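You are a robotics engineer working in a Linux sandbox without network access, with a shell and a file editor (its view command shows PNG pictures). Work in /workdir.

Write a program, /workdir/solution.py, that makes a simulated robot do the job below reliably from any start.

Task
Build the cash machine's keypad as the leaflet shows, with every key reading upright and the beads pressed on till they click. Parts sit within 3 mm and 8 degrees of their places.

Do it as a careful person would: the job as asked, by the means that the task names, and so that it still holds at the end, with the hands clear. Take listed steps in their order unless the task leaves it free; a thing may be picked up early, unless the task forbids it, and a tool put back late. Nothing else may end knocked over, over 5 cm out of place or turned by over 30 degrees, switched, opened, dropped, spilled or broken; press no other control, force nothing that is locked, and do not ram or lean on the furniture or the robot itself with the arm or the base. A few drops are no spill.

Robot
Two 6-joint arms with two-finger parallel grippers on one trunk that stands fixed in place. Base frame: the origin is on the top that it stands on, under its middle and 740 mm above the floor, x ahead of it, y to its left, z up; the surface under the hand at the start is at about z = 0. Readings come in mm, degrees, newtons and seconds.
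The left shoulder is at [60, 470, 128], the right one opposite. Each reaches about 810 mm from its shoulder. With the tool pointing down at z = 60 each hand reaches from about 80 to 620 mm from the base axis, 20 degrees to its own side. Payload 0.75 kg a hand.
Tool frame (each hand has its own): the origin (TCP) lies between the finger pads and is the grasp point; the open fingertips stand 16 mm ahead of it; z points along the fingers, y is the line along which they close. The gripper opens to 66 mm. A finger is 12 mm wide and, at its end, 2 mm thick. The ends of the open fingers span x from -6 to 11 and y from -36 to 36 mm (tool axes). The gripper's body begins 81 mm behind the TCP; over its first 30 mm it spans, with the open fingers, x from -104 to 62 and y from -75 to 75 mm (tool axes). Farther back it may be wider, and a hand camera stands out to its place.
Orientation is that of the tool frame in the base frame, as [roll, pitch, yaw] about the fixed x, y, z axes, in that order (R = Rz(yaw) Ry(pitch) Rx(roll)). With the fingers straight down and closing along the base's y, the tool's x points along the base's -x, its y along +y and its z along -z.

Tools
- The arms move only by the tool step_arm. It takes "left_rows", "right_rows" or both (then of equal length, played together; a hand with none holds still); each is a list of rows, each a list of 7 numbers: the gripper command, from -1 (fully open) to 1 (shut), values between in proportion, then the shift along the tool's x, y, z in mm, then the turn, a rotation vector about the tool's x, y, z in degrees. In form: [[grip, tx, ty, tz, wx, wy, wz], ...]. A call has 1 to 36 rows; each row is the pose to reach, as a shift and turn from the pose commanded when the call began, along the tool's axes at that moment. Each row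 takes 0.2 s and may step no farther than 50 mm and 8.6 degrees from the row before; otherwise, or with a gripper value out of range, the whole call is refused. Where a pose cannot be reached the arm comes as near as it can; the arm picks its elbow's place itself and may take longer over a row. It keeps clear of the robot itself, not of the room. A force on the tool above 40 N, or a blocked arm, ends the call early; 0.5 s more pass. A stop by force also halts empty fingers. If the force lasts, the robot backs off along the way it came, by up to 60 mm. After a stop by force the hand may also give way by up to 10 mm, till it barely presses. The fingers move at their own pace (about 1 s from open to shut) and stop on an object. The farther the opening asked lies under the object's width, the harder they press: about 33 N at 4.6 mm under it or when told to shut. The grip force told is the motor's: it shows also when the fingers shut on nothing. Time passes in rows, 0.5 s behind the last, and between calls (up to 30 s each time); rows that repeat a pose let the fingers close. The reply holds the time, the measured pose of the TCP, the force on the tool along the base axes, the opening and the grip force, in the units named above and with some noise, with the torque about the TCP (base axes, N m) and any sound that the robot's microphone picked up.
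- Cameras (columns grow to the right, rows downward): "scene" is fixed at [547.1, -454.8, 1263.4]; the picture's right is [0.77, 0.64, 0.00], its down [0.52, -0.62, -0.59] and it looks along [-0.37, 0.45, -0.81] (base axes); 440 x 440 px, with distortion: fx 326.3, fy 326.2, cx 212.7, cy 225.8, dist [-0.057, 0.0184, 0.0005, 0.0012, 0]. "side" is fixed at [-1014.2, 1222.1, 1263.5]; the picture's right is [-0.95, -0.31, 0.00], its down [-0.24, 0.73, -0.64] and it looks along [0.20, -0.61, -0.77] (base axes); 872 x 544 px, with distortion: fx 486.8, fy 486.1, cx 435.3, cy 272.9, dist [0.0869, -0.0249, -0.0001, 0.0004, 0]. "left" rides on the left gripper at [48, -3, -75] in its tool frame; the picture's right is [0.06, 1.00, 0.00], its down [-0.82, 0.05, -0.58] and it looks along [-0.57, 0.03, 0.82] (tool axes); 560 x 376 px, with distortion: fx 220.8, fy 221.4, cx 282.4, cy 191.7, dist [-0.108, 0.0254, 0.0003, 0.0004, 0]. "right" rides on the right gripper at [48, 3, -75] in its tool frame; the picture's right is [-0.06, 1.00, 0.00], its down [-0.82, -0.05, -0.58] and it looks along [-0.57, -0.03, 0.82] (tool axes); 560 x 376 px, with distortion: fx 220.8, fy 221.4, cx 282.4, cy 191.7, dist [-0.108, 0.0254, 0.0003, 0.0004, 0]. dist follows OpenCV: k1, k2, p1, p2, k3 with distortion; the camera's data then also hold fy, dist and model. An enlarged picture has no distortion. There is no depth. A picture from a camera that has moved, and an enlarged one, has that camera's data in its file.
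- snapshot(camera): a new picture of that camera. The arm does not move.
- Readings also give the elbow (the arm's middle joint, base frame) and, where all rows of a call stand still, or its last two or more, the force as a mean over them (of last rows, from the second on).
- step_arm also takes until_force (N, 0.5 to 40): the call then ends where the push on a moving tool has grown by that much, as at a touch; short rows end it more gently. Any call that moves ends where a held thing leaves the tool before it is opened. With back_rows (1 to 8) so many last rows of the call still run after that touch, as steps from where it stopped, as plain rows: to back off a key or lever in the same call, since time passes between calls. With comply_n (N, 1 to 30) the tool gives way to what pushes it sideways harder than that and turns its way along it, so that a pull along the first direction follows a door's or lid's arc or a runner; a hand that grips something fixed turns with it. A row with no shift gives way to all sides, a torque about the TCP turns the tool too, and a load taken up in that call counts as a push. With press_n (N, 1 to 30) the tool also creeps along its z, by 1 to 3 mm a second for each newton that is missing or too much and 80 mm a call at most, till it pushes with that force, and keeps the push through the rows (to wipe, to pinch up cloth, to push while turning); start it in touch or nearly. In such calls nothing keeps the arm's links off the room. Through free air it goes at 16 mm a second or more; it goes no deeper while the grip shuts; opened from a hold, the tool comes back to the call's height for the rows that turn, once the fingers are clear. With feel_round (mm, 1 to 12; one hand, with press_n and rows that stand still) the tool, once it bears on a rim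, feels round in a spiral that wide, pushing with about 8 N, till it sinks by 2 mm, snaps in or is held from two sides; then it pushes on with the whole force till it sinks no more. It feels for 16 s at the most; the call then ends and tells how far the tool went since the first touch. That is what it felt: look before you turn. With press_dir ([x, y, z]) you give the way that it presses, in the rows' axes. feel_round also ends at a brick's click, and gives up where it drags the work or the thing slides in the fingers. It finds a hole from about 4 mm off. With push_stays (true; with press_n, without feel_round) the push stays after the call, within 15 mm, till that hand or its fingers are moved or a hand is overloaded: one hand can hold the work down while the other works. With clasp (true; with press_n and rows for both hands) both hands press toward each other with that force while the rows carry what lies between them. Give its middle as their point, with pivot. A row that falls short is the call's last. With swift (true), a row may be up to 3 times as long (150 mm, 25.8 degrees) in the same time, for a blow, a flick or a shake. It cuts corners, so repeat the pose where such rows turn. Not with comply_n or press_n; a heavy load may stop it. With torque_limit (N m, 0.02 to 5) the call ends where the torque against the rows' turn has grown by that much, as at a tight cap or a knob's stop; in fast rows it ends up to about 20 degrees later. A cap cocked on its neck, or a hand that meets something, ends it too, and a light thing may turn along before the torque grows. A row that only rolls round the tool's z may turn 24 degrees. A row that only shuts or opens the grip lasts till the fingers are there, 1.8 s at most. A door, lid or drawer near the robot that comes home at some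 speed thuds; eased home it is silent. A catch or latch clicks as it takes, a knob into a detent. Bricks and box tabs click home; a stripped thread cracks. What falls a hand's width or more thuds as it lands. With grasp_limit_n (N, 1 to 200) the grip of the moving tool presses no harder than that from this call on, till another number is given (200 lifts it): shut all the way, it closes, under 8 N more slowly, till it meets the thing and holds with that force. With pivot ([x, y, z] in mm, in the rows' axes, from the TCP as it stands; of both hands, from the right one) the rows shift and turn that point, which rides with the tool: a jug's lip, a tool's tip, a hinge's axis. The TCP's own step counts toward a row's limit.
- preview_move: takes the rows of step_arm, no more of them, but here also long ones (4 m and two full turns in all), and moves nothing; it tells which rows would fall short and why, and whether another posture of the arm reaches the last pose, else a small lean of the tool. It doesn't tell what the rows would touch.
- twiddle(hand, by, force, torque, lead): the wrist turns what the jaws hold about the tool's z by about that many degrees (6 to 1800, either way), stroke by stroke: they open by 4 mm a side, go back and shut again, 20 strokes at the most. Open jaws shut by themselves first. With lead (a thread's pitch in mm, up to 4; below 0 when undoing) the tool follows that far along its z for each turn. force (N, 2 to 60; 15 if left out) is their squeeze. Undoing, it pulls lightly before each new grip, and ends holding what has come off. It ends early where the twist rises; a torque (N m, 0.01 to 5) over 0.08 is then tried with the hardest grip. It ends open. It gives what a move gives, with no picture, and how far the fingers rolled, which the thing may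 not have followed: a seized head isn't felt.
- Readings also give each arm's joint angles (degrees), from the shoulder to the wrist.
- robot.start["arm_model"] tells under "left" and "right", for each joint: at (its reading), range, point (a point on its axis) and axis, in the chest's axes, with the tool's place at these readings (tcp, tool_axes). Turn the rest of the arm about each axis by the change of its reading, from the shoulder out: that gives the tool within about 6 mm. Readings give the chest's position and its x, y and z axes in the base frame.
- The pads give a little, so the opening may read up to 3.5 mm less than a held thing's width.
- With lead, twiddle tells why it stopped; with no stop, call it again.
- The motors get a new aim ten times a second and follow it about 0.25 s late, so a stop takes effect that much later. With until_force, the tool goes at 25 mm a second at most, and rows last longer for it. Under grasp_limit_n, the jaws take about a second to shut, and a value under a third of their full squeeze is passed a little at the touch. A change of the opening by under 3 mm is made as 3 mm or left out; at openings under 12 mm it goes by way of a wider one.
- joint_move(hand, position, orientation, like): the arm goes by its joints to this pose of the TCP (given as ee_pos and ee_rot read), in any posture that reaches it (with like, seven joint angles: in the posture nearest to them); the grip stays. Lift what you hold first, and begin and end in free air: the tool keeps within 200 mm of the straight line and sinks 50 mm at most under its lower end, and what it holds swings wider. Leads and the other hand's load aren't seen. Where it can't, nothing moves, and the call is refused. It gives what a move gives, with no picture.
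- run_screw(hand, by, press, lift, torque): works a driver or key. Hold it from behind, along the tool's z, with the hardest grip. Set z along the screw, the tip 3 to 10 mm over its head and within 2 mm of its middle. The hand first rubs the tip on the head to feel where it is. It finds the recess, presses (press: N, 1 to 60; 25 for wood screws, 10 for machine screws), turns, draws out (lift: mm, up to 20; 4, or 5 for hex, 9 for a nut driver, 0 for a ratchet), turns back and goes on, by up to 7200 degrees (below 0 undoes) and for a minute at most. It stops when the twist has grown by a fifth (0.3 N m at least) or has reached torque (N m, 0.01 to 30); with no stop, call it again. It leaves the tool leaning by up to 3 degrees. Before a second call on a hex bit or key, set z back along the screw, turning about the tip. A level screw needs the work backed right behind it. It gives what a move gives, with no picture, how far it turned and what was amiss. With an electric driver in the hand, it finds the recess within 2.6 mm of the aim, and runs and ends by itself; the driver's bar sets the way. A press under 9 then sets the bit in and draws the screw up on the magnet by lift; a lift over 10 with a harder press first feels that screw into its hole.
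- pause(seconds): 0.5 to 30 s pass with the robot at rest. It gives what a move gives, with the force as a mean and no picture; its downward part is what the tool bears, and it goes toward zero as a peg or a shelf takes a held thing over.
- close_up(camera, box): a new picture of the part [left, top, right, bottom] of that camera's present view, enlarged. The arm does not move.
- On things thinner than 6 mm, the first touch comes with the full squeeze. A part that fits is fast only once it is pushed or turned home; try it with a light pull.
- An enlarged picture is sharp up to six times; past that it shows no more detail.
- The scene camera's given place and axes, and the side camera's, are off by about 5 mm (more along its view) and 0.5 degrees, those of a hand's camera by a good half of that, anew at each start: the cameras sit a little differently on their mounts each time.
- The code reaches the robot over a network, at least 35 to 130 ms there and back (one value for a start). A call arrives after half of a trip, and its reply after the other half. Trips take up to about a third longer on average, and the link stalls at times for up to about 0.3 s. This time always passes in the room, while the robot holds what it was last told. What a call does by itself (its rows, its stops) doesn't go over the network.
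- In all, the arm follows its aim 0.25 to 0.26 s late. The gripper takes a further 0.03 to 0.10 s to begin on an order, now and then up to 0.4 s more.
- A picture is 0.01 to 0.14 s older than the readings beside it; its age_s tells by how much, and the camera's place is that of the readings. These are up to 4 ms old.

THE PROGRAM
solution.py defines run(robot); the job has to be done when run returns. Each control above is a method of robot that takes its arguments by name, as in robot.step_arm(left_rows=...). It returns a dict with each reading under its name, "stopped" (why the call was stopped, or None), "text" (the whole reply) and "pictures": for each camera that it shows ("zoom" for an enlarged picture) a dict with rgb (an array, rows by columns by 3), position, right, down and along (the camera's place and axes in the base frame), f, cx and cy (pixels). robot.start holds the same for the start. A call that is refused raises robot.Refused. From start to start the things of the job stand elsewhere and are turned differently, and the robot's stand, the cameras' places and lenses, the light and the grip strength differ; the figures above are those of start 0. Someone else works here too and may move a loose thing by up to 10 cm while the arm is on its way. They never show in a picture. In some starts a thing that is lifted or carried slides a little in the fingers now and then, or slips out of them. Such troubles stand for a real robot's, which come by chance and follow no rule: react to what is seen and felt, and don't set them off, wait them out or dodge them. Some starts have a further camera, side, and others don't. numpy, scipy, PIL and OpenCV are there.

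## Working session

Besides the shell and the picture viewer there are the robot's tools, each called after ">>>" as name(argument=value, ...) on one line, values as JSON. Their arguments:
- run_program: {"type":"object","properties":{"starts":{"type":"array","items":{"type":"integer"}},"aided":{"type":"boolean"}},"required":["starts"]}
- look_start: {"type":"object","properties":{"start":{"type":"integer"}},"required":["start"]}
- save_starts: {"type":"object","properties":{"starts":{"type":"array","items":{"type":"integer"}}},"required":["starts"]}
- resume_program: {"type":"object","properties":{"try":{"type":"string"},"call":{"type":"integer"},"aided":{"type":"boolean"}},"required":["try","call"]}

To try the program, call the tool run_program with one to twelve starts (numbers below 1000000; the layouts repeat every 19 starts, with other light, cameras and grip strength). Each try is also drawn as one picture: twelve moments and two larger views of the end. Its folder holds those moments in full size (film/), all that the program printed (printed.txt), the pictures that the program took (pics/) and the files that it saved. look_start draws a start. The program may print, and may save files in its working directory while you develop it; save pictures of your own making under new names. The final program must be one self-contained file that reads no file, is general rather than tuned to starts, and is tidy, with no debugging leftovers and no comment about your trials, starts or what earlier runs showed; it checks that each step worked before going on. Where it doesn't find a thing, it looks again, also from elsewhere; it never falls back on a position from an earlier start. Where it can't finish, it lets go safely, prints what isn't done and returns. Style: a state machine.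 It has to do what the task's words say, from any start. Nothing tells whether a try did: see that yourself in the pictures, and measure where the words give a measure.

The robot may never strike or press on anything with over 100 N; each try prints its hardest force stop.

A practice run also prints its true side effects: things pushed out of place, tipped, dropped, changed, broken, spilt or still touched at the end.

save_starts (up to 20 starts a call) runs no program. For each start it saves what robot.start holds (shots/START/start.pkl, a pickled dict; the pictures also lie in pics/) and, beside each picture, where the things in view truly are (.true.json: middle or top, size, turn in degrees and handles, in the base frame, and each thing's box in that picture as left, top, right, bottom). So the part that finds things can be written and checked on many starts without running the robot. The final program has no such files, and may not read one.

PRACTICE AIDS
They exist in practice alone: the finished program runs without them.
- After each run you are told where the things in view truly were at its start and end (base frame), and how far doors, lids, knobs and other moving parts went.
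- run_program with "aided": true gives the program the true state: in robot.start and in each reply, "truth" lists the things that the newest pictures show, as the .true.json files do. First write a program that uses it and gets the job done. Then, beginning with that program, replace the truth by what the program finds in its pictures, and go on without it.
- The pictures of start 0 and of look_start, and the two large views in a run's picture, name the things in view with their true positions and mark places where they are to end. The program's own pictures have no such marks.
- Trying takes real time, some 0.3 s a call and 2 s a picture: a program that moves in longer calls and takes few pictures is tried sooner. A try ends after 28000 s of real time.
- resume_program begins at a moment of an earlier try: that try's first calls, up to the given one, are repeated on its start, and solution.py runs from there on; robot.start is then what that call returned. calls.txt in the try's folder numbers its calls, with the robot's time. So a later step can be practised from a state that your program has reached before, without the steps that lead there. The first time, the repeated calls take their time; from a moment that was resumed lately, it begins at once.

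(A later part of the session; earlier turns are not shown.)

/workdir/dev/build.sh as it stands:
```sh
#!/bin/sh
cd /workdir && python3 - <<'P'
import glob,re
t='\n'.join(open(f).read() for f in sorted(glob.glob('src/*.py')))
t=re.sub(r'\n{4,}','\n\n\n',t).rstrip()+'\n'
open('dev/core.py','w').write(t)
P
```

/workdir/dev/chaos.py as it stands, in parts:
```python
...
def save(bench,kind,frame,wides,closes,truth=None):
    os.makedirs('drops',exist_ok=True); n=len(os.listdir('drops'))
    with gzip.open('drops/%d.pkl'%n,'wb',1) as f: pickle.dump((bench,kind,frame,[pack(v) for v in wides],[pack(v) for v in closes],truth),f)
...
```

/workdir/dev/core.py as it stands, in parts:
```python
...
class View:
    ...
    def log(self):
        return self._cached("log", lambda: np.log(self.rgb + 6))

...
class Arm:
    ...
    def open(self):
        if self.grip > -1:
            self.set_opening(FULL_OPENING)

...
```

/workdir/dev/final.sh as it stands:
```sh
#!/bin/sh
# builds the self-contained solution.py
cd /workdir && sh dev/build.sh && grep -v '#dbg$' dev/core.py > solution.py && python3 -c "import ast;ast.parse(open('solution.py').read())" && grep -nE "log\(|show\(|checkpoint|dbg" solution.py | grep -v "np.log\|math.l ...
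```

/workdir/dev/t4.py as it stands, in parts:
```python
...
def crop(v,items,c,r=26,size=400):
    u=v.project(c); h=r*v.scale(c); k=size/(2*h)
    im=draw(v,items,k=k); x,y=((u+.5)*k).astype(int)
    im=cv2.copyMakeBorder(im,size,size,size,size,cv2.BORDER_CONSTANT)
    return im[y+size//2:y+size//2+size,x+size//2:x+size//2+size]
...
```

>>> run_program(starts=[813,819,820,821,822,823,824,825,826,827,828,829])

```text
start 813: the program ran to its end; ended at 1443 s after 946 calls; force stops 0; side effects: none; picture: runs/038_start813/film.png
truly, at the start (base frame, mm): push switch middle [508.0, 143.0, 11.0], turned -72.0 degrees; spring stick middle [406.0, 165.0, 16.0], turned -90.0 degrees; key frame middle [400.0, -315.0, 23.0], turned -90.0 degrees; number one key middle [441.0, 303.0, 19.0], turned -90.0 degrees; number two key middle [149.0, -125.0, 11.0], turned -19.0 degrees; number three key middle [228.0, 251.0, 19.0], turned 129.0 degrees; number four key middle [389.0, 298.0, 19.0], turned 102.0 degrees; number five key middle [327.0, -445.0, 19.0], turned 167.0 degrees; number six key middle [297.0, 323.0, 19.0], turned -146.0 degrees; number seven key middle [201.0, -155.0, 11.0], turned 90.0 degrees; number eight key middle [219.0, 79.0, 19.0], turned 60.0 degrees; number nine key middle [451.0, 117.0, 19.0], turned 109.0 degrees; cancel key middle [298.0, 231.0, 19.0], turned 130.0 degrees; confirm key middle [199.0, -373.0, 16.0], turned -72.0 degrees; red bead middle [446.0, -88.0, 16.0], turned -149.0 degrees; red bead middle [517.0, 53.0, 8.0], turned 84.0 degrees
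truly, at the end (base frame, mm): push switch middle [298.0, -116.0, 22.0], turned -180.0 degrees; spring stick middle [329.0, -115.0, 22.0], turned -90.0 degrees; key frame middle [331.0, -59.0, 35.0], turned -90.0 degrees; number one key middle [370.0, 7.0, 43.0], turned -90.0 degrees; number two key middle [369.0, -30.0, 43.0], turned -90.0 degrees; number three key middle [370.0, -69.0, 43.0], turned -90.0 degrees; number four key middle [331.0, 7.0, 43.0], turned -90.0 degrees; number five key middle [331.0, -31.0, 43.0], turned -90.0 degrees; number six key middle [331.0, -68.0, 43.0], turned -91.0 degrees; number seven key middle [294.0, 8.0, 43.0], turned -90.0 degrees; number eight key middle [293.0, -31.0, 43.0], turned -90.0 degrees; number nine key middle [293.0, -68.0, 43.0], turned -90.0 degrees; cancel key middle [363.0, -115.0, 41.0], turned -90.0 degrees; confirm key middle [307.0, -114.0, 41.0], turned -90.0 degrees; red bead middle [393.0, 30.0, 46.0], turned -9.0 degrees; red bead middle [269.0, 31.0, 46.0], turned 156.0 degrees
The keypad is built.

start 819: the program ran to its end; ended at 1479 s after 1006 calls; force stops 0; side effects: none; picture: runs/038_start819/film.png
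truly, at the start (base frame, mm): push switch middle [429.0, 1.0, 16.0], turned 124.0 degrees; spring stick middle [342.0, 183.0, 16.0], turned -174.0 degrees; key frame middle [350.0, -315.0, 23.0], turned -90.0 degrees; number one key middle [287.0, 205.0, 19.0], turned 48.0 degrees; number two key middle [88.0, -91.0, 11.0], turned 79.0 degrees; number three key middle [275.0, 74.0, 19.0], turned 90.0 degrees; number four key middle [276.0, 356.0, 13.0], turned 159.0 degrees; number five key middle [144.0, -329.0, 13.0], turned -104.0 degrees; number six key middle [138.0, 233.0, 13.0], turned -87.0 degrees; number seven key middle [142.0, -220.0, 13.0], turned -106.0 degrees; number eight key middle [360.0, 377.0, 11.0], turned -18.0 degrees; number nine key middle [459.0, 148.0, 14.0], turned -98.0 degrees; cancel key middle [443.0, 273.0, 19.0], turned 52.0 degrees; confirm key middle [229.0, -424.0, 19.0], turned 71.0 degrees; red bead middle [454.0, -189.0, 8.0], turned -128.0 degrees; red bead middle [415.0, -141.0, 16.0], turned -44.0 degrees
truly, at the end (base frame, mm): push switch middle [248.0, -115.0, 22.0], turned 0.0 degrees; spring stick middle [279.0, -115.0, 22.0], turned -90.0 degrees; key frame middle [280.0, -60.0, 35.0], turned -90.0 degrees; number one key middle [318.0, 6.0, 43.0], turned -90.0 degrees; number two key middle [318.0, -33.0, 43.0], turned -90.0 degrees; number three key middle [319.0, -70.0, 43.0], turned -90.0 degrees; number four key middle [281.0, 5.0, 43.0], turned -90.0 degrees; number five key middle [280.0, -32.0, 43.0], turned -90.0 degrees; number six key middle [281.0, -70.0, 43.0], turned -90.0 degrees; number seven key middle [242.0, 5.0, 43.0], turned -90.0 degrees; number eight key middle [243.0, -32.0, 43.0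], turned -90.0 degrees; number nine key middle [241.0, -71.0, 43.0], turned -90.0 degrees; cancel key middle [311.0, -116.0, 41.0], turned -90.0 degrees; confirm key middle [255.0, -117.0, 41.0], turned -90.0 degrees; red bead middle [280.0, -152.0, 46.0], turned -100.0 degrees; red bead middle [342.0, 30.0, 46.0], turned -160.0 degrees
Trouble at 7: a move of the right arm was cut short
The keypad is built.

start 820: the simulator could not run this start; take another

start 821: the program ran to its end; ended at 1170 s after 864 calls; force stops 0; side effects: none; picture: runs/038_start821/film.png
truly, at the start (base frame, mm): push switch middle [441.0, 75.0, 16.0], turned 81.0 degrees; spring stick middle [407.0, 115.0, 16.0], turned -90.0 degrees; key frame middle [400.0, -365.0, 23.0], turned -90.0 degrees; number one key middle [240.0, 276.0, 19.0], turned 61.0 degrees; number two key middle [167.0, -147.0, 11.0], turned 152.0 degrees; number three key middle [332.0, 45.0, 19.0], turned -4.0 degrees; number four key middle [333.0, 261.0, 19.0], turned 80.0 degrees; number five key middle [225.0, -387.0, 19.0], turned -112.0 degrees; number six key middle [399.0, 194.0, 19.0], turned -87.0 degrees; number seven key middle [166.0, -241.0, 11.0], turned -68.0 degrees; number eight key middle [465.0, 187.0, 19.0], turned 116.0 degrees; number nine key middle [453.0, 0.0, 19.0], turned 129.0 degrees; cancel key middle [311.0, 108.0, 19.0], turned -176.0 degrees; confirm key middle [234.0, -444.0, 19.0], turned -62.0 degrees; red bead middle [449.0, -211.0, 16.0], turned -119.0 degrees; red bead middle [518.0, -337.0, 8.0], turned 88.0 degrees
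truly, at the end (base frame, mm): push switch middle [299.0, -165.0, 22.0], turned 0.0 degrees; spring stick middle [329.0, -165.0, 22.0], turned -90.0 degrees; key frame middle [330.0, -110.0, 35.0], turned -90.0 degrees; number one key middle [368.0, -44.0, 43.0], turned -90.0 degrees; number two key middle [368.0, -82.0, 43.0], turned -90.0 degrees; number three key middle [368.0, -120.0, 43.0], turned -90.0 degrees; number four key middle [330.0, -44.0, 43.0], turned -90.0 degrees; number five key middle [330.0, -82.0, 43.0], turned -90.0 degrees; number six key middle [329.0, -120.0, 43.0], turned -90.0 degrees; number seven key middle [292.0, -44.0, 43.0], turned -90.0 degrees; number eight key middle [291.0, -82.0, 43.0], turned -90.0 degrees; number nine key middle [292.0, -120.0, 43.0], turned -90.0 degrees; cancel key middle [360.0, -167.0, 41.0], turned -90.0 degrees; confirm key middle [305.0, -166.0, 41.0], turned -90.0 degrees; red bead middle [393.0, -20.0, 46.0], turned -146.0 degrees; red bead middle [330.0, -202.0, 46.0], turned 125.0 degrees
The keypad is built.

start 822: the program ran to its end; ended at 1542 s after 1018 calls; force stops 0; side effects: none; picture: runs/038_start822/film.png
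truly, at the start (base frame, mm): push switch middle [384.0, -131.0, 16.0], turned -120.0 degrees; spring stick middle [450.0, 130.0, 15.0], turned -56.0 degrees; key frame middle [350.0, -315.0, 23.0], turned -90.0 degrees; number one key middle [400.0, 285.0, 19.0], turned -137.0 degrees; number two key middle [78.0, -99.0, 11.0], turned -121.0 degrees; number three key middle [283.0, 167.0, 19.0], turned -8.0 degrees; number four key middle [153.0, 127.0, 15.0], turned 25.0 degrees; number five key middle [151.0, -300.0, 14.0], turned 10.0 degrees; number six key middle [237.0, 342.0, 15.0], turned -162.0 degrees; number seven key middle [210.0, -275.0, 19.0], turned -82.0 degrees; number eight key middle [156.0, 0.0, 15.0], turned -82.0 degrees; number nine key middle [300.0, 85.0, 19.0], turned 158.0 degrees; cancel key middle [243.0, 109.0, 19.0], turned -74.0 degrees; confirm key middle [188.0, -395.0, 19.0], turned 144.0 degrees; red bead middle [391.0, -184.0, 16.0], turned -122.0 degrees; red bead middle [457.0, -88.0, 8.0], turned -110.0 degrees
truly, at the end (base frame, mm): push switch middle [248.0, -116.0, 22.0], turned 90.0 degrees; spring stick middle [278.0, -116.0, 22.0], turned -90.0 degrees; key frame middle [280.0, -61.0, 35.0], turned -90.0 degrees; number one key middle [318.0, 6.0, 43.0], turned -90.0 degrees; number two key middle [318.0, -33.0, 43.0], turned -90.0 degrees; number three key middle [318.0, -71.0, 43.0], turned -90.0 degrees; number four key middle [281.0, 6.0, 43.0], turned -91.0 degrees; number five key middle [281.0, -33.0, 43.0], turned -90.0 degrees; number six key middle [280.0, -71.0, 43.0], turned -90.0 degrees; number seven key middle [242.0, 5.0, 43.0], turned -90.0 degrees; number eight key middle [242.0, -32.0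, 43.0], turned -90.0 degrees; number nine key middle [242.0, -70.0, 43.0], turned -90.0 degrees; cancel key middle [311.0, -117.0, 41.0], turned -90.0 degrees; confirm key middle [254.0, -117.0, 41.0], turned -90.0 degrees; red bead middle [342.0, 30.0, 46.0], turned 22.0 degrees; red bead middle [218.0, 30.0, 46.0], turned 53.0 degrees
The keypad is built.

start 823: the program ran to its end; ended at 1122 s after 809 calls; force stops 0; side effects: none; picture: runs/038_start823/film.png
truly, at the start (base frame, mm): push switch middle [359.0, 163.0, 16.0], turned -92.0 degrees; spring stick middle [356.0, 215.0, 16.0], turned -90.0 degrees; key frame middle [350.0, -265.0, 23.0], turned -90.0 degrees; number one key middle [287.0, 374.0, 19.0], turned -84.0 degrees; number two key middle [154.0, -227.0, 15.0], turned -90.0 degrees; number three key middle [228.0, 391.0, 16.0], turned 155.0 degrees; number four key middle [151.0, 150.0, 15.0], turned -161.0 degrees; number five key middle [233.0, -278.0, 19.0], turned -60.0 degrees; number six key middle [149.0, 215.0, 14.0], turned -38.0 degrees; number seven key middle [122.0, -129.0, 11.0], turned -148.0 degrees; number eight key middle [364.0, 394.0, 15.0], turned 110.0 degrees; number nine key middle [290.0, 155.0, 19.0], turned -76.0 degrees; cancel key middle [438.0, 353.0, 19.0], turned 101.0 degrees; confirm key middle [190.0, -362.0, 19.0], turned -140.0 degrees; red bead middle [441.0, 187.0, 16.0], turned 174.0 degrees; red bead middle [444.0, -8.0, 16.0], turned -30.0 degrees
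truly, at the end (base frame, mm): spring stick middle [279.0, -65.0, 22.0], turned -90.0 degrees; key frame middle [281.0, -9.0, 35.0], turned -90.0 degrees; number one key middle [319.0, 57.0, 43.0], turned -90.0 degrees; number two key middle [319.0, 19.0, 43.0], turned -90.0 degrees; number three key middle [319.0, -18.0, 43.0], turned -90.0 degrees; number four key middle [281.0, 57.0, 43.0], turned -90.0 degrees; number five key middle [281.0, 19.0, 43.0], turned -90.0 degrees; number six key middle [281.0, -19.0, 43.0], turned -90.0 degrees; number seven key middle [243.0, 58.0, 43.0], turned -90.0 degrees; number eight key middle [243.0, 19.0, 43.0], turned -90.0 degrees; number nine key middle [244.0, -19.0, 43.0], turned -90.0 degrees; cancel key middle [311.0, -64.0, 41.0], turned -90.0 degrees; confirm key middle [256.0, -65.0, 41.0], turned -90.0 degrees; red bead middle [342.0, 80.0, 46.0], turned -82.0 degrees; red bead middle [280.0, -102.0, 46.0], turned -38.0 degrees; red bead middle [218.0, 81.0, 46.0], turned -82.0 degrees
The keypad is built.

start 824: the program ran to its end; ended at 1007 s after 773 calls; force stops 0; side effects: none; picture: runs/038_start824/film.png
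truly, at the start (base frame, mm): push switch middle [484.0, -167.0, 16.0], turned 130.0 degrees; spring stick middle [498.0, 70.0, 16.0], turned 163.0 degrees; key frame middle [400.0, -365.0, 23.0], turned -90.0 degrees; number one key middle [393.0, 128.0, 19.0], turned 4.0 degrees; number two key middle [138.0, -289.0, 11.0], turned -32.0 degrees; number three key middle [205.0, 167.0, 15.0], turned 16.0 degrees; number four key middle [407.0, 230.0, 19.0], turned 113.0 degrees; number five key middle [266.0, -446.0, 19.0], turned 42.0 degrees; number six key middle [456.0, 185.0, 19.0], turned -50.0 degrees; number seven key middle [67.0, -132.0, 11.0], turned -152.0 degrees; number eight key middle [209.0, 83.0, 17.0], turned -131.0 degrees; number nine key middle [446.0, -233.0, 19.0], turned 72.0 degrees; cancel key middle [238.0, 286.0, 17.0], turned 164.0 degrees; confirm key middle [203.0, -478.0, 16.0], turned -150.0 degrees; red bead middle [351.0, 47.0, 16.0], turned 140.0 degrees; red bead middle [487.0, -100.0, 16.0], turned 86.0 degrees
truly, at the end (base frame, mm): push switch middle [299.0, -165.0, 22.0], turned 89.0 degrees; spring stick middle [329.0, -165.0, 22.0], turned -90.0 degrees; key frame middle [330.0, -110.0, 35.0], turned -90.0 degrees; number one key middle [369.0, -44.0, 43.0], turned -90.0 degrees; number two key middle [368.0, -82.0, 43.0], turned -90.0 degrees; number three key middle [368.0, -120.0, 43.0], turned -90.0 degrees; number four key middle [331.0, -43.0, 43.0], turned -90.0 degrees; number five key middle [330.0, -81.0, 43.0], turned -90.0 degrees; number six key middle [330.0, -119.0, 43.0], turned -90.0 degrees; number seven key middle [292.0, -43.0, 43.0], turned -90.0 degrees; number eight key middle [292.0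, -81.0, 43.0], turned -90.0 degrees; number nine key middle [292.0, -120.0, 43.0], turned -90.0 degrees; cancel key middle [360.0, -167.0, 41.0], turned -90.0 degrees; confirm key middle [305.0, -166.0, 41.0], turned -90.0 degrees; red bead middle [268.0, -19.0, 46.0], turned -113.0 degrees; red bead middle [392.0, -20.0, 46.0], turned 129.0 degrees
The keypad is built.

start 825: the program ran to its end; ended at 1329 s after 931 calls; force stops 0; side effects: none; picture: runs/038_start825/film.png
truly, at the start (base frame, mm): push switch middle [509.0, 51.0, 11.0], turned -163.0 degrees; spring stick middle [449.0, -13.0, 16.0], turned -2.0 degrees; key frame middle [400.0, -365.0, 23.0], turned -90.0 degrees; number one key middle [325.0, 186.0, 19.0], turned 82.0 degrees; number two key middle [252.0, -250.0, 19.0], turned 68.0 degrees; number three key middle [490.0, 217.0, 19.0], turned -137.0 degrees; number four key middle [236.0, 129.0, 19.0], turned 98.0 degrees; number five key middle [231.0, -346.0, 19.0], turned -92.0 degrees; number six key middle [191.0, 52.0, 13.0], turned 6.0 degrees; number seven key middle [141.0, -304.0, 11.0], turned 16.0 degrees; number eight key middle [261.0, 238.0, 19.0], turned 41.0 degrees; number nine key middle [520.0, -88.0, 13.0], turned -12.0 degrees; cancel key middle [378.0, 245.0, 19.0], turned 0.0 degrees; confirm key middle [209.0, -441.0, 17.0], turned -81.0 degrees; red bead middle [508.0, -178.0, 8.0], turned -148.0 degrees; red bead middle [465.0, -210.0, 16.0], turned -167.0 degrees
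truly, at the end (base frame, mm): push switch middle [298.0, -166.0, 22.0], turned 0.0 degrees; spring stick middle [328.0, -166.0, 22.0], turned -90.0 degrees; key frame middle [331.0, -110.0, 35.0], turned -90.0 degrees; number one key middle [369.0, -44.0, 43.0], turned -91.0 degrees; number two key middle [369.0, -81.0, 43.0], turned -90.0 degrees; number three key middle [368.0, -120.0, 43.0], turned -90.0 degrees; number four key middle [331.0, -44.0, 43.0], turned -90.0 degrees; number five key middle [330.0, -82.0, 43.0], turned -90.0 degrees; number six key middle [330.0, -120.0, 43.0], turned -90.0 degrees; number seven key middle [293.0, -43.0, 43.0], turned -90.0 degrees; number eight key middle [292.0, -82.0, 43.0], turned -90.0 degrees; number nine key middle [293.0, -120.0, 43.0], turned -91.0 degrees; cancel key middle [361.0, -166.0, 41.0], turned -90.0 degrees; confirm key middle [306.0, -165.0, 41.0], turned -90.0 degrees; red bead middle [330.0, -202.0, 46.0], turned 174.0 degrees; red bead middle [393.0, -20.0, 46.0], turned 143.0 degrees
The keypad is built.

start 826: the program ran to its end; ended at 1238 s after 886 calls; force stops 0; side effects: none; picture: runs/038_start826/film.png
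truly, at the start (base frame, mm): push switch middle [492.0, 29.0, 16.0], turned 20.0 degrees; spring stick middle [407.0, 115.0, 16.0], turned -90.0 degrees; key frame middle [400.0, -365.0, 23.0], turned -90.0 degrees; number one key middle [428.0, 270.0, 19.0], turned -127.0 degrees; number two key middle [173.0, -218.0, 11.0], turned 51.0 degrees; number three key middle [347.0, 291.0, 15.0], turned 1.0 degrees; number four key middle [403.0, 160.0, 19.0], turned 43.0 degrees; number five key middle [206.0, -475.0, 16.0], turned -137.0 degrees; number six key middle [228.0, 179.0, 19.0], turned -180.0 degrees; number seven key middle [108.0, -197.0, 11.0], turned -108.0 degrees; number eight key middle [477.0, 204.0, 19.0], turned 3.0 degrees; number nine key middle [424.0, 56.0, 19.0], turned 89.0 degrees; cancel key middle [259.0, 246.0, 19.0], turned 146.0 degrees; confirm key middle [260.0, -359.0, 19.0], turned -136.0 degrees; red bead middle [469.0, 66.0, 16.0], turned 82.0 degrees; red bead middle [388.0, 21.0, 16.0], turned -14.0 degrees
truly, at the end (base frame, mm): spring stick middle [329.0, -165.0, 22.0], turned -90.0 degrees; key frame middle [329.0, -109.0, 35.0], turned -90.0 degrees; number one key middle [368.0, -44.0, 43.0], turned -90.0 degrees; number two key middle [367.0, -82.0, 43.0], turned -90.0 degrees; number three key middle [367.0, -120.0, 43.0], turned -90.0 degrees; number four key middle [330.0, -44.0, 43.0], turned -90.0 degrees; number five key middle [330.0, -82.0, 43.0], turned -90.0 degrees; number six key middle [329.0, -120.0, 43.0], turned -90.0 degrees; number seven key middle [291.0, -44.0, 43.0], turned -90.0 degrees; number eight key middle [291.0, -81.0, 43.0], turned -90.0 degrees; number nine key middle [291.0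, -119.0, 43.0], turned -90.0 degrees; cancel key middle [360.0, -166.0, 41.0], turned -90.0 degrees; confirm key middle [305.0, -165.0, 41.0], turned -90.0 degrees; red bead middle [330.0, -202.0, 46.0], turned 23.0 degrees; red bead middle [268.0, -20.0, 46.0], turned -142.0 degrees; red bead middle [392.0, -20.0, 46.0], turned -128.0 degrees
The keypad is built.

start 827: the program ran to its end; ended at 1085 s after 776 calls; force stops 0; side effects: none; picture: runs/038_start827/film.png
truly, at the start (base frame, mm): push switch middle [513.0, 101.0, 10.0], turned -106.0 degrees; spring stick middle [442.0, 194.0, 16.0], turned -96.0 degrees; key frame middle [400.0, -215.0, 23.0], turned -90.0 degrees; number one key middle [367.0, 425.0, 19.0], turned 176.0 degrees; number two key middle [282.0, -128.0, 19.0], turned 68.0 degrees; number three key middle [273.0, 183.0, 19.0], turned 38.0 degrees; number four key middle [306.0, 293.0, 19.0], turned 24.0 degrees; number five key middle [202.0, -221.0, 14.0], turned -95.0 degrees; number six key middle [312.0, 379.0, 19.0], turned 99.0 degrees; number seven key middle [150.0, -1.0, 11.0], turned -28.0 degrees; number eight key middle [221.0, 319.0, 19.0], turned -53.0 degrees; number nine key middle [520.0, 28.0, 13.0], turned -8.0 degrees; cancel key middle [254.0, 405.0, 19.0], turned 147.0 degrees; confirm key middle [248.0, -317.0, 19.0], turned -128.0 degrees; red bead middle [433.0, -81.0, 16.0], turned 135.0 degrees; red bead middle [504.0, -134.0, 8.0], turned -3.0 degrees
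truly, at the end (base frame, mm): push switch middle [298.0, -16.0, 22.0], turned 0.0 degrees; spring stick middle [329.0, -16.0, 22.0], turned -91.0 degrees; key frame middle [330.0, 41.0, 35.0], turned -90.0 degrees; number one key middle [369.0, 106.0, 43.0], turned -90.0 degrees; number two key middle [369.0, 68.0, 43.0], turned -90.0 degrees; number three key middle [368.0, 30.0, 43.0], turned -90.0 degrees; number four key middle [331.0, 106.0, 43.0], turned -90.0 degrees; number five key middle [330.0, 68.0, 43.0], turned -90.0 degrees; number six key middle [330.0, 30.0, 43.0], turned -90.0 degrees; number seven key middle [292.0, 106.0, 43.0], turned -90.0 degrees; number eight key middle [292.0, 69.0, 43.0], turned -90.0 degrees; number nine key middle [292.0, 30.0, 43.0], turned -90.0 degrees; cancel key middle [361.0, -15.0, 41.0], turned -90.0 degrees; confirm key middle [305.0, -16.0, 41.0], turned -90.0 degrees; red bead middle [268.0, 130.0, 46.0], turned 113.0 degrees; red bead middle [330.0, -52.0, 46.0], turned -84.0 degrees
The keypad is built.

start 828: the simulator could not run this start; take another

start 829: the program ran to its end; ended at 1183 s after 841 calls; force stops 0; side effects: none; picture: runs/038_start829/film.png
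truly, at the start (base frame, mm): push switch middle [474.0, -188.0, 16.0], turned 159.0 degrees; spring stick middle [407.0, 115.0, 16.0], turned -90.0 degrees; key frame middle [400.0, -365.0, 23.0], turned -90.0 degrees; number one key middle [502.0, 167.0, 16.0], turned -32.0 degrees; number two key middle [128.0, -173.0, 11.0], turned -97.0 degrees; number three key middle [271.0, 251.0, 19.0], turned -174.0 degrees; number four key middle [351.0, 154.0, 19.0], turned 82.0 degrees; number five key middle [193.0, -466.0, 13.0], turned -87.0 degrees; number six key middle [441.0, 276.0, 19.0], turned 6.0 degrees; number seven key middle [205.0, -332.0, 15.0], turned 60.0 degrees; number eight key middle [277.0, 58.0, 19.0], turned -147.0 degrees; number nine key middle [355.0, 67.0, 19.0], turned -164.0 degrees; cancel key middle [322.0, 234.0, 19.0], turned -162.0 degrees; confirm key middle [265.0, -336.0, 19.0], turned -179.0 degrees; red bead middle [484.0, 67.0, 16.0], turned -89.0 degrees; red bead middle [451.0, 57.0, 16.0], turned 46.0 degrees
truly, at the end (base frame, mm): push switch middle [298.0, -165.0, 22.0], turned 90.0 degrees; spring stick middle [329.0, -165.0, 22.0], turned -90.0 degrees; key frame middle [330.0, -110.0, 35.0], turned -90.0 degrees; number one key middle [368.0, -45.0, 43.0], turned -90.0 degrees; number two key middle [368.0, -83.0, 43.0], turned -90.0 degrees; number three key middle [368.0, -120.0, 43.0], turned -90.0 degrees; number four key middle [330.0, -44.0, 43.0], turned -90.0 degrees; number five key middle [330.0, -83.0, 43.0], turned -90.0 degrees; number six key middle [330.0, -120.0, 43.0], turned -90.0 degrees; number seven key middle [292.0, -44.0, 43.0], turned -90.0 degrees; number eight key middle [291.0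, -82.0, 43.0], turned -90.0 degrees; number nine key middle [291.0, -120.0, 43.0], turned -90.0 degrees; cancel key middle [361.0, -167.0, 41.0], turned -90.0 degrees; confirm key middle [304.0, -166.0, 41.0], turned -90.0 degrees; red bead middle [330.0, -201.0, 46.0], turned 129.0 degrees; red bead middle [392.0, -19.0, 46.0], turned -66.0 degrees
Trouble at 7: a move of the right arm was cut short
The keypad is built.
```

```bash
cd /workdir; rm -rf /tmp/src_038; cp -r src /tmp/src_038; sh dev/final.sh; cp solution.py /tmp/solution_038.py; wc solution.py; for s in 819 829; do echo == $s; grep -nE -B14 -A14 "TROUBLE" runs/038_start$s/log.txt | cut -c1-190; done
```

```text
264:    def log(self):
  2767  16904 138756 solution.py
  2767  16904 138756 solution.py
== 819
1113-   refit key 0.96 1.00 1.00 [0.3 -0.2 0.3 0.5 0.2 0.3]
1114-      pic 147 call 705
1115-CHECK 6 0 [0.3 -0.2 0.3 0.5 0.2 0.3]
1116-== CHOOSE 6 call 705 t 1089 cpu 110
1117- move 7 right [188.3 -248.8 22.0] cost 53.32 lean -60.00 30.00 gaps 7 7 caution 1.00
1118-== PICK 7 call 707 t 1089 cpu 111
1119-   berth 12 28 610
1120-   err left 0 17 [13.0 -8.1 7.5 -12.7 -6.5 12.6] [-1.3 0.9 -0.7]
1121-   berth 12 28 256
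1122-   err right 0 18 [-5.2 1.8 -0.8 5.6 4.4 -12.8] [0.4 -0.0 0.4]
1123-   glance right True [-0.0 0.0 0.1 -0.2 0.1 -0.0] [34.0 -27.0 155.0 42.0 41.0 95.0]
1124-   refit key 0.97 1.00 0.99 [-0.0 -0.0 -1.5 -0.3 0.2 0.0]
1125-      pic 148 call 712
1126-   err right 0 4 [-2.4 -0.4 0.0 2.3 1.5 -2.6] [0.3 -0.1 0.4]
1127:TROUBLE a move of the right arm was cut short
1128-== RECOVER 7 call 714 t 1104 cpu 112
1129-   err right 0 7 [3.4 -1.4 4.8 -1.0 -2.7 4.1] [-2.4 -0.8 -2.2]
1130-== CHOOSE 7 call 715 t 1107 cpu 112
1131- move 7 right [188.3 -248.8 22.0] cost 52.85 lean 60.00 30.00 gaps 7 7 caution 1.00
1132-== PICK 7 call 718 t 1107 cpu 113
1133-   berth 12 28 191
1134-   err right 0 33 [4.6 4.5 0.2 -4.5 -1.1 4.7] [-1.5 -0.1 -2.4]
1135-   glance right True [0.0 -0.0 -0.0 -0.0 -0.1 -0.0] [37.0 -28.0 154.0 40.0 39.0 -79.0]
1136-   refit key 1.00 1.00 0.99 [-0.0 -0.0 -0.3 0.3 -0.2 0.0]
1137-      pic 149 call 723
1138-   err right 0 4 [-0.2 4.4 -1.1 -4.6 -0.4 3.6] [0.4 -0.6 -1.6]
1139-   err right 0 4 [-1.5 1.1 -1.3 -5.7 3.5 7.2] [-0.2 -0.6 -0.4]
1140-   at grasp [-0.3 0.4 -0.2 -0.2 -0.8 -0.4]
1141-   shut 24.80 26.00
== 829
965-   refit key 0.97 1.00 1.00 [0.7 0.3 -0.1 -0.1 0.7 0.3]
966-      pic 123 call 599
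967-CHECK 6 0 [0.7 0.3 -0.1 -0.1 0.7 0.3]
968-== CHOOSE 6 call 599 t 920 cpu 98
969- move 7 right final cost 13.79 lean 0.00 21.00 gaps 7 7 caution 1.00
970-== PICK 7 call 619 t 920 cpu 98
971-   berth 12 28 320
972-   err right 0 12 [0.3 -8.4 3.5 -4.4 -5.0 0.4] [0.8 0.5 1.4]
973-   glance right True [-0.0 0.0 0.1 0.1 -0.2 -0.7] [68.0 -34.0 154.0 -23.0 51.0 107.0]
974-   refit key 1.00 1.00 0.99 [-0.4 -0.0 0.3 -0.7 0.1 0.2]
975-      pic 124 call 623
976-   read 7 0.99
977-   err right 0 4 [2.5 -1.2 -0.1 -3.8 -1.5 3.8] [0.4 1.2 0.8]
978-   err right 0 4 [0.8 -2.4 -1.1 0.4 2.7 2.9] [0.1 0.3 1.2]
979:TROUBLE a move of the right arm was cut short
980-== RECOVER 7 call 626 t 934 cpu 99
981-   err right 0 7 [-1.1 -2.9 6.7 -2.8 -4.0 4.6] [-0.2 -2.4 -2.1]
982-== CHOOSE 7 call 627 t 936 cpu 99
983- move 7 right final cost 18.55 lean 0.00 21.02 gaps 7 4 caution 1.00
984-== PICK 7 call 647 t 936 cpu 99
985-   berth 12 28 93
986-   err right 0 17 [-1.7 -1.8 -0.3 -0.4 0.2 -0.8] [0.6 -0.1 0.7]
987-   glance right True [0.0 0.0 0.0 -0.0 -0.1 0.2] [70.0 -32.0 153.0 -23.0 52.0 19.0]
988-   refit key 0.99 1.00 1.00 [0.4 -0.0 0.1 0.2 -0.4 0.0]
989-      pic 125 call 651
990-   read 7 0.98
991-   err right 0 4 [0.3 4.6 0.1 -1.9 -0.1 1.8] [0.1 -0.6 -1.4]
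992-   err right 0 4 [2.8 3.8 -0.9 -1.7 2.5 2.9] [-0.4 -0.2 -0.7]
993-   at grasp [-0.4 0.0 0.0 -0.4 -0.3 -0.7]
```

```bash
cd /workdir; cat src/d_arm.py
```

```text
# ---------------------------------------------------------------- the hand's shape (tool frame)

TIP = 16.0
TIP_OFFSET = 2.5
FULL_OPENING = 66.0


def finger_section(back):
    """Least and greatest x, inner face and outer face of a finger, so far behind its tip."""
    return -min(5 + 0.36 * back, 30), 5 + 0.2 * back, 0.1 * back, 1.7 + 0.45 * back


def box_points(low, high, spacing):
    """Points on the faces of a box."""
    ticks = [np.linspace(a, b, int((b - a) / spacing) + 2) for a, b in zip(low, high)]
    points = np.stack(np.meshgrid(*ticks), -1).reshape(-1, 3)
    return points[((points == low) | (points == high)).any(1)]


def finger_points(opening, backs):
    points = []
    for back in backs:
        low, high, inner, outer = finger_section(back)
        points += [(x, sign * (opening / 2 + y), TIP - back) for x in np.linspace(low, high, 5)
                   for y in (inner, (inner + outer) / 2, outer) for sign in (-1, 1)]
    return np.array(points)


HAND_BODY = np.concatenate([
    box_points((-28, -80, -105), (28, 80, -72), 18), box_points((28, -24, -100), (62, 24, -62), 18),
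    box_points((-108, -24, -135), (-55, 24, -90), 18), box_points((-35, -40, -230), (35, 40, -105), 40)])


def finger_mask(view, mount, opening, margin=1.5):
    """Pixels of a hand camera that its own fingers hide."""
    height, width = view.shape
    pixels = np.stack(np.meshgrid(np.arange(1.5, width, 4), np.arange(1.5, height, 4)), -1)
    rays = (view.rays(pixels) @ mount[:3, :3].T).astype(np.float32)
    slopes = rays[..., :2] / np.maximum(rays[..., 2:], 0.02)
    mask = np.zeros(pixels.shape[:2], bool)
    for back in np.r_[-margin, 0:20:1.0, 20:88:2.0]:
        low, high, inner, outer = finger_section(max(back, 0))
        x, y = np.moveaxis(mount[:2, 3] + slopes * (TIP - back - mount[2, 3]), -1, 0)
        across = np.abs(y) - opening / 2
        outer += 3 * max(back - 44, 0)
        mask |= (x > low - margin) & (x < high + margin) & (across > inner - margin) & (across < outer + margin)
    return cv2.resize(mask.astype(np.uint8), (width, height), interpolation=cv2.INTER_NEAREST) > 0


# ---------------------------------------------------------------- arms

class Calibration:
    """Kalman filter for how far a tool truly is from its reading; smooth in the arm's posture."""

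    SPREAD = np.array([3.0] * 6 + [6.0] * 3 + [3.0] * 3 + [4.0] * 3 + [0.4] * 3 + [0.2] * 2 + [2.0] * 2 + [0.7] * 4)
    LOCAL = np.array([0.08, 0.08, 0.08, 0.5, 0.5, 0.5])

    def __init__(self, side):
        self.side = side
        self.state = np.zeros(len(self.SPREAD) + 6)
        self.covariance = np.diag(np.r_[self.SPREAD, self.LOCAL] ** 2)
        self.last = np.zeros(6)

    def _terms(self, reading):
        """Effect of each error source on the tool, the posture, and how much of the last local error holds."""
        q = joints_for(self.side, reading)[0]
        joints, tool = links(self.side, q)
        place, axes = tool[:3, 3], tool[:3, :3]
        shoulder, elbow, wrist = joints[1][1], joints[2][1], joints[3][1]
        spin_axes = np.array([axis for axis, _ in joints] + list(axes.T) + [X, Y])
        pivots = np.array([point for _, point in joints] + [place] * 3 + [shoulder] * 2)
        spins = np.c_[spin_axes, np.radians(np.cross(spin_axes, place - pivots))]
        ways = np.concatenate([np.eye(3), axes.T, turn(Z * q[0]).T, unit(np.array([elbow - shoulder, wrist - elbow]))])
        slides = np.c_[np.zeros_like(ways), ways]
        load = (np.cross(0.6 * place + 0.4 * wrist - pivots[1:5], -Z) * spin_axes[1:5]).sum(1) / 300
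        kept = math.exp(-norm((q - self.last) * [1, 1, 1, 1, 1, 0.4]) / 40)
        return np.concatenate([spins[:6], slides[:9], spins[6:], slides[9:], spins[1:5] * load[:, None]]).T, q, kept

    def error(self, reading):
        terms, _, kept = self._terms(reading)
        return terms @ self.state[:-6] + kept * self.state[-6:]

    def true(self, reading):
        return nudged(reading, self.error(reading))

    def reading_for(self, tool, rounds=3):
        reading = tool
        for _ in range(rounds):
            reading = nudged(tool, -self.error(reading))
        return reading

    def doubt(self, reading):
        """Covariance of true(reading)."""
        terms, _, kept = self._terms(reading)
        design = np.c_[terms, kept * np.eye(6)]
        return design @ self.covariance @ design.T + np.diag(self.LOCAL ** 2 * (1 - kept ** 2))

    def loosen(self):
        self.covariance += np.diag(np.r_[0.3 * self.SPREAD, self.LOCAL] ** 2)

    def learn(self, reading, tool, covariance):
        terms, self.last, kept = self._terms(reading)
        fade = np.r_[np.ones(len(self.SPREAD)), np.full(6, kept)]
        self.state *= fade
        self.covariance *= np.outer(fade, fade)
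        self.covariance[-6:, -6:] += np.diag(self.LOCAL ** 2 * (1 - kept ** 2) + (0.2 * self.LOCAL) ** 2)
        design = np.c_[terms, np.eye(6)]
        gain = self.covariance @ design.T @ np.linalg.inv(design @ self.covariance @ design.T + covariance)
        self.state += gain @ (step_to(tool, reading) - design @ self.state)
        self.covariance -= gain @ design @ self.covariance
        self.covariance = (self.covariance + self.covariance.T) / 2


def moved_covariance(covariance, offset):
    """Covariance of a pose step, taken about a point so far from the one it was given for."""
    change = np.eye(6)
    change[3:, :3] = np.radians(np.cross(np.eye(3), offset)).T
    return change @ covariance @ change.T


class Trouble(Exception):
    """A step did not work out."""


class Link:
    """The robot's controls, with an ear for the beads: they snap when they go home and pop when they come off."""

    def __init__(self, robot):
        self.robot = robot
        self.clicked = False

    def call(self, control, **arguments):
        reply = getattr(self.robot, control)(**arguments)
        for sound in re.findall(r"snap|click|pop", " ".join(re.findall(r"heard:.*", reply["text"]))):
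            self.clicked = sound != "pop"
        return reply


class Arm:
    """One arm with its gripper and camera. Poses are true ones unless they are called readings."""

    def __init__(self, link, side):
        self.link, self.side = link, side
        self.sign = 1 if side == "left" else -1
        self.calibration = Calibration(side)
        self.note(link.call("pause", seconds=1))
        self.aim = self.q.copy()
        self.grip = -1.0
        picture = link.call("snapshot", camera=side)["pictures"][side]
        self.mount = shifted(inverse(self.reading) @ camera_pose(picture), -TIP_OFFSET * X)
        self.mounted = False
        self.lens = View(picture, np.eye(4))

    def note(self, reply):
        axes = Rotation.from_euler("xyz", reply[self.side + "_ee_rot"], degrees=True).as_matrix()
        self.reading = pose(reply[self.side + "_ee_pos"], axes)
        self.q = joints_for(self.side, self.reading)[0]
        self.opening = reply[self.side + "_gripper_width"]
        self.force = np.array(reply[self.side + "_ft_force"])
        self.given_mount = None

    @property
    def tool(self):
        return self.calibration.true(self.reading)

    def joints(self, tool, rounds=3):
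        return joints_for(self.side, self.calibration.reading_for(tool, rounds))

    def room(self, tool):
        return room(self.side, *self.joints(tool))

    def rows(self, aims):
        origin = inverse(tool_at(self.side, self.aim))
        steps = [origin @ tool_at(self.side, q) for q in aims]
        return {self.side + "_rows": [[float(v) for v in (self.grip, *step[:3, 3], *turn_of(step))] for step in steps]}

    def clears_foot(self, tools):
        """Whether the robot lets the hand take these poses; it is asked if they lie near the arm's foot."""
        if foot_room(self.side, np.array(tools)).min() > 25:
            return True
        path = [self.joints(tool)[0] for tool in tools]
        lead_in = list(np.linspace(self.aim, path[0], 5)[1:-1])
        text = self.link.call("preview_move", **self.rows(lead_in + path))["text"]
        return all(int(row) <= len(lead_in) for row in re.findall(r"\d+", text.split("(")[0]))

    def send(self, aims):
        """Plays joint aims as rows. Returns whether they were cut short."""
        for first in range(0, len(aims), 20):
            chunk = aims[first:first + 20]
            reply = self.link.call("step_arm", **self.rows(chunk))
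            self.note(reply)
            self.aim = chunk[-1].copy()
            if reply["stopped"] or "out of reach" in reply["text"]:
                self.aim = self.q.copy()
                return True
        return False

    def with_lead(self, path):
        """Aims that run ahead of a joint path by the play that friction gives each joint."""
        play = np.array([0.13, 0.0, 0.3, 0.12, 0.2, 0.13])
        side, previous, aims = np.zeros(6), self.q, []
        for q in path:
            play[1] = 0.55 + 0.01 * max(q[1], 0)
            side = np.clip(side + (q - previous) / [0.05, 0.06, 0.07, 0.12, 0.12, 0.2], -1, 1)
            aims.append(q + play * side)
            previous = q
        return aims

    def paced(self, path, speed):
        """A joint path from the present posture, resampled into rows that start and end gently."""
        path = np.array([self.q, *path])
        tools = [tool_at(self.side, q) for q in path]
        steps = np.array([step_to(b, a) for a, b in zip(tools, tools[1:])])
        rows = np.maximum(np.linalg.norm(steps[:, 3:], axis=1) / speed, np.linalg.norm(steps[:, :3], axis=1) / 5.8)
        marks = np.r_[0, np.cumsum(rows + 1e-6)]
        pace = np.ones(int(marks[-1]) + 2)
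        pace[[0, -1]] = 0.5
        ticks = np.cumsum(pace) / pace.sum() * marks[-1]
        return list(np.array([np.interp(ticks, marks, column) for column in path.T]).T)

    def follow(self, path, speed, touching=False):
        """Runs a joint path and ends with every joint slack in its play. What is left of the way in free air
        tells how far the commanded pose has drifted."""
        aims = self.with_lead(self.paced(path, speed))
        if self.send(self.bridged(aims + [aims[-1], path[-1]])):
            raise Trouble("a move of the %s arm was cut short" % self.side)
        log('   err', self.side, int(touching), len(aims), 10 * (self.q - self.aim), step_to(self.reading, tool_at(self.side, self.aim))[3:])  #dbg
        if not touching:
            self.aim += 0.35 * (self.q - self.aim)

    def bridged(self, aims):
        """The aims, led in from the present one if that lies far off, as after a push."""
        gap = step_to(tool_at(self.side, aims[0]), tool_at(self.side, self.aim))
        count = int(max(norm(gap[3:]) / 40, norm(gap[:3]) / 7)) + 1
        return [self.aim + (aims[0] - self.aim) * k / count for k in range(1, count)] + aims

    def line(self, goal):
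        """Joint path of a straight move."""
        start, end = self.reading, self.calibration.reading_for(goal)
        step = step_to(end, start)
        count = int(max(norm(step[3:]) / 10, norm(step[:3]) / 5)) + 1
        return [joints_for(self.side, nudged(start, step * k / count))[0] for k in range(1, count + 1)]

    def slide(self, goal, speed=10.0, touching=False):
        self.follow(self.line(goal), speed, touching)

    def settle(self, goal, sideways=0.6, height=1.2, tries=4, speed=6.0):
        """Repeats short moves until the fingertips are at the goal, asking less as the tries run out.
        It gives up where they stay well off, so as not to press on what is in their way."""
        last, blocked = math.inf, 0.0
        for attempt in range(tries):
            miss = step_to(goal @ pose(Z * TIP), self.tool @ pose(Z * TIP))
            short, slack = norm((*miss[3:5], min(miss[5], 0))), 1 + (attempt / tries) ** 2
            last, blocked = miss[3:], blocked + short if short > 3 and norm(miss[3:] - last) < 2 else 0.0
            if blocked > 8 or norm(miss[3:5]) < sideways * slack and abs(miss[5]) < height * slack and norm(miss[:3]) < 0.8 * slack:
                blocked > 8 and log('   BLOCKED', miss)  #dbg
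                return
            self.slide(goal, speed)

    def push(self, limit):
        """Leans straight down, harder step by step, until a click is heard or the force is at its limit.
        Then it eases off, but not so far that it could pull on what it holds."""
        joints, tool = links(self.side, self.q)
        give = np.array([np.cross(axis, apply(tool, Z * TIP) - point) @ -Z for axis, point in joints]) / JOINT_STIFFNESS
        start = self.aim
        for force in range(8, 60, 4):
            if self.link.clicked or self.send([start + force * give] * 3) or self.force[2] > limit:
                break
        log('   pushed', force, self.force, self.link.clicked, step_to(self.reading, tool))  #dbg
        self.send(list(np.linspace(self.aim, self.q + 7 * give, 4)[1:]))

    def set_opening(self, opening):
        self.grip = float(np.clip(1 - 2 * opening / FULL_OPENING, -1, 1))
        self.send([self.aim, self.aim])

    def open(self):
        if self.grip > -1:
            self.set_opening(FULL_OPENING)

    def picture(self, around=None, radius=0.0):
        """A picture of the hand's camera; enlarged to a ball of that radius if a point is given."""
        if around is None:
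            picture = self.link.call("snapshot", camera=self.side)["pictures"][self.side]
        else:
            self.lens.camera = self.tool @ self.mount
            height, width = self.lens.shape
            half = float(np.clip(radius * self.lens.scale(around), height / 12, height / 2 - 1))
            half = np.array([half * width / height, half])
            middle = np.clip(self.lens.project(around), half, np.array([width, height]) - half)
            box = [int(round(value)) for value in (*(middle - half), *(middle + half))]
            picture = self.link.call("close_up", camera=self.side, box=box)["pictures"]["zoom"]
        if self.given_mount is None:
            self.given_mount = inverse(self.reading) @ camera_pose(picture)
        self.reading = camera_pose(picture) @ inverse(self.given_mount)
        self.q = joints_for(self.side, self.reading)[0]
        view = View(picture, self.tool @ self.mount)
        view.hidden = finger_mask(view, self.mount, self.opening)
        return view
```

```bash
cd /workdir; cat > dev/near.py <<'E'
import sys,re,glob,collections
for f in sorted(sum([glob.glob('/workdir/runs/%s_start*/log.txt'%r) for r in sys.argv[1:]],[])):
    L=open(f).read().split('\n'); step=None; downs=collections.Counter(); moves=collections.Counter(); st=collections.Counter(); notes=[]
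    for l in L:
        if l.startswith('== '): st[l.split()[1]]+=1
        if l.startswith(' move '): step=re.match(r' move (.*?) (left|right)',l)[1]; moves[step]+=1; c=float(l.split()[-1]); c<1 and notes.append('caution %s %.1f'%(step,c))
        if l.startswith('   down'): downs[step]+=1
        if l.startswith('CHECK') and re.search(r' 2 \[',l): notes.append('look3 '+l[6:14])
        if l.startswith(('TROUBLE','NO MOVE')): notes.append(l[:60])
        if 'BLOCKED' in l: notes.append('blocked '+str(step))
    ids=sum(l.startswith(' identify') for l in L)
    print(f.split('/')[-2][:3],f.split('start')[1][:3],'surveys',st['SURVEY'],'ids',ids,'diag',st['DIAGNOSE'],'downs',{k:v for k,v in downs.items() if v>3},'moves',{k:v for k,v in moves.items() if v>3},notes)
E
python3 dev/near.py 034 035 038; python3 - <<'E'
from PIL import Image
im=Image.open('/workdir/runs/038_start813/film.png'); print(im.size)
w,h=im.size; im.crop((0,int(h*0.55),w,h)).resize((1100,int(1100*(h*0.45)/w))).save('/workdir/v/a.png')
E
```

```text
034 763 surveys 1 ids 17 diag 0 downs {} moves {'1': 4} []
034 773 surveys 2 ids 21 diag 0 downs {} moves {} []
034 774 surveys 2 ids 20 diag 1 downs {'switch': 15} moves {} []
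034 775 surveys 1 ids 16 diag 1 downs {} moves {} ['TROUBLE the fingers sit too low on the switch']
034 777 surveys 2 ids 28 diag 1 downs {} moves {} ['look3 2 2 [-3.']
034 778 surveys 2 ids 19 diag 0 downs {} moves {'9': 4} []
034 779 surveys 1 ids 18 diag 2 downs {} moves {'6': 4} []
034 782 surveys 2 ids 21 diag 1 downs {'switch': 5} moves {} []
035 784 surveys 2 ids 19 diag 0 downs {} moves {'stick': 4} []
035 785 surveys 1 ids 18 diag 0 downs {} moves {} ['look3 2 2 [-1.']
035 788 surveys 1 ids 16 diag 0 downs {} moves {} []
035 789 surveys 1 ids 22 diag 2 downs {} moves {} []
035 790 surveys 1 ids 17 diag 0 downs {} moves {} []
035 791 surveys 1 ids 16 diag 0 downs {} moves {} []
035 792 surveys 2 ids 28 diag 2 downs {} moves {} []
035 793 surveys 2 ids 22 diag 0 downs {} moves {} ['TROUBLE a move of the right arm was cut short']
035 794 surveys 2 ids 19 diag 0 downs {} moves {'stick': 5} ['TROUBLE the fingers sit too low on the switch', 'TROUBLE the fingers sit too low on the stick']
038 813 surveys 2 ids 30 diag 1 downs {} moves {'bead 3': 4} []
038 819 surveys 1 ids 18 diag 0 downs {} moves {'4': 4} ['blocked stick', 'caution 4 0.7', 'TROUBLE a move of the right arm was cut short']
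038 821 surveys 1 ids 19 diag 0 downs {} moves {'bead 2': 4} []
038 822 surveys 2 ids 21 diag 0 downs {'stick': 5} moves {'switch': 4, 'stick': 4} ['look3 switch 2']
038 823 surveys 1 ids 18 diag 1 downs {} moves {} []
038 824 surveys 1 ids 16 diag 1 downs {} moves {} []
038 825 surveys 1 ids 19 diag 1 downs {} moves {} []
038 826 surveys 1 ids 16 diag 1 downs {} moves {} ['look3 stick 2 ']
038 827 surveys 1 ids 18 diag 0 downs {} moves {} []
038 829 surveys 1 ids 17 diag 0 downs {} moves {} ['TROUBLE a move of the right arm was cut short']
(1280, 1000)
```

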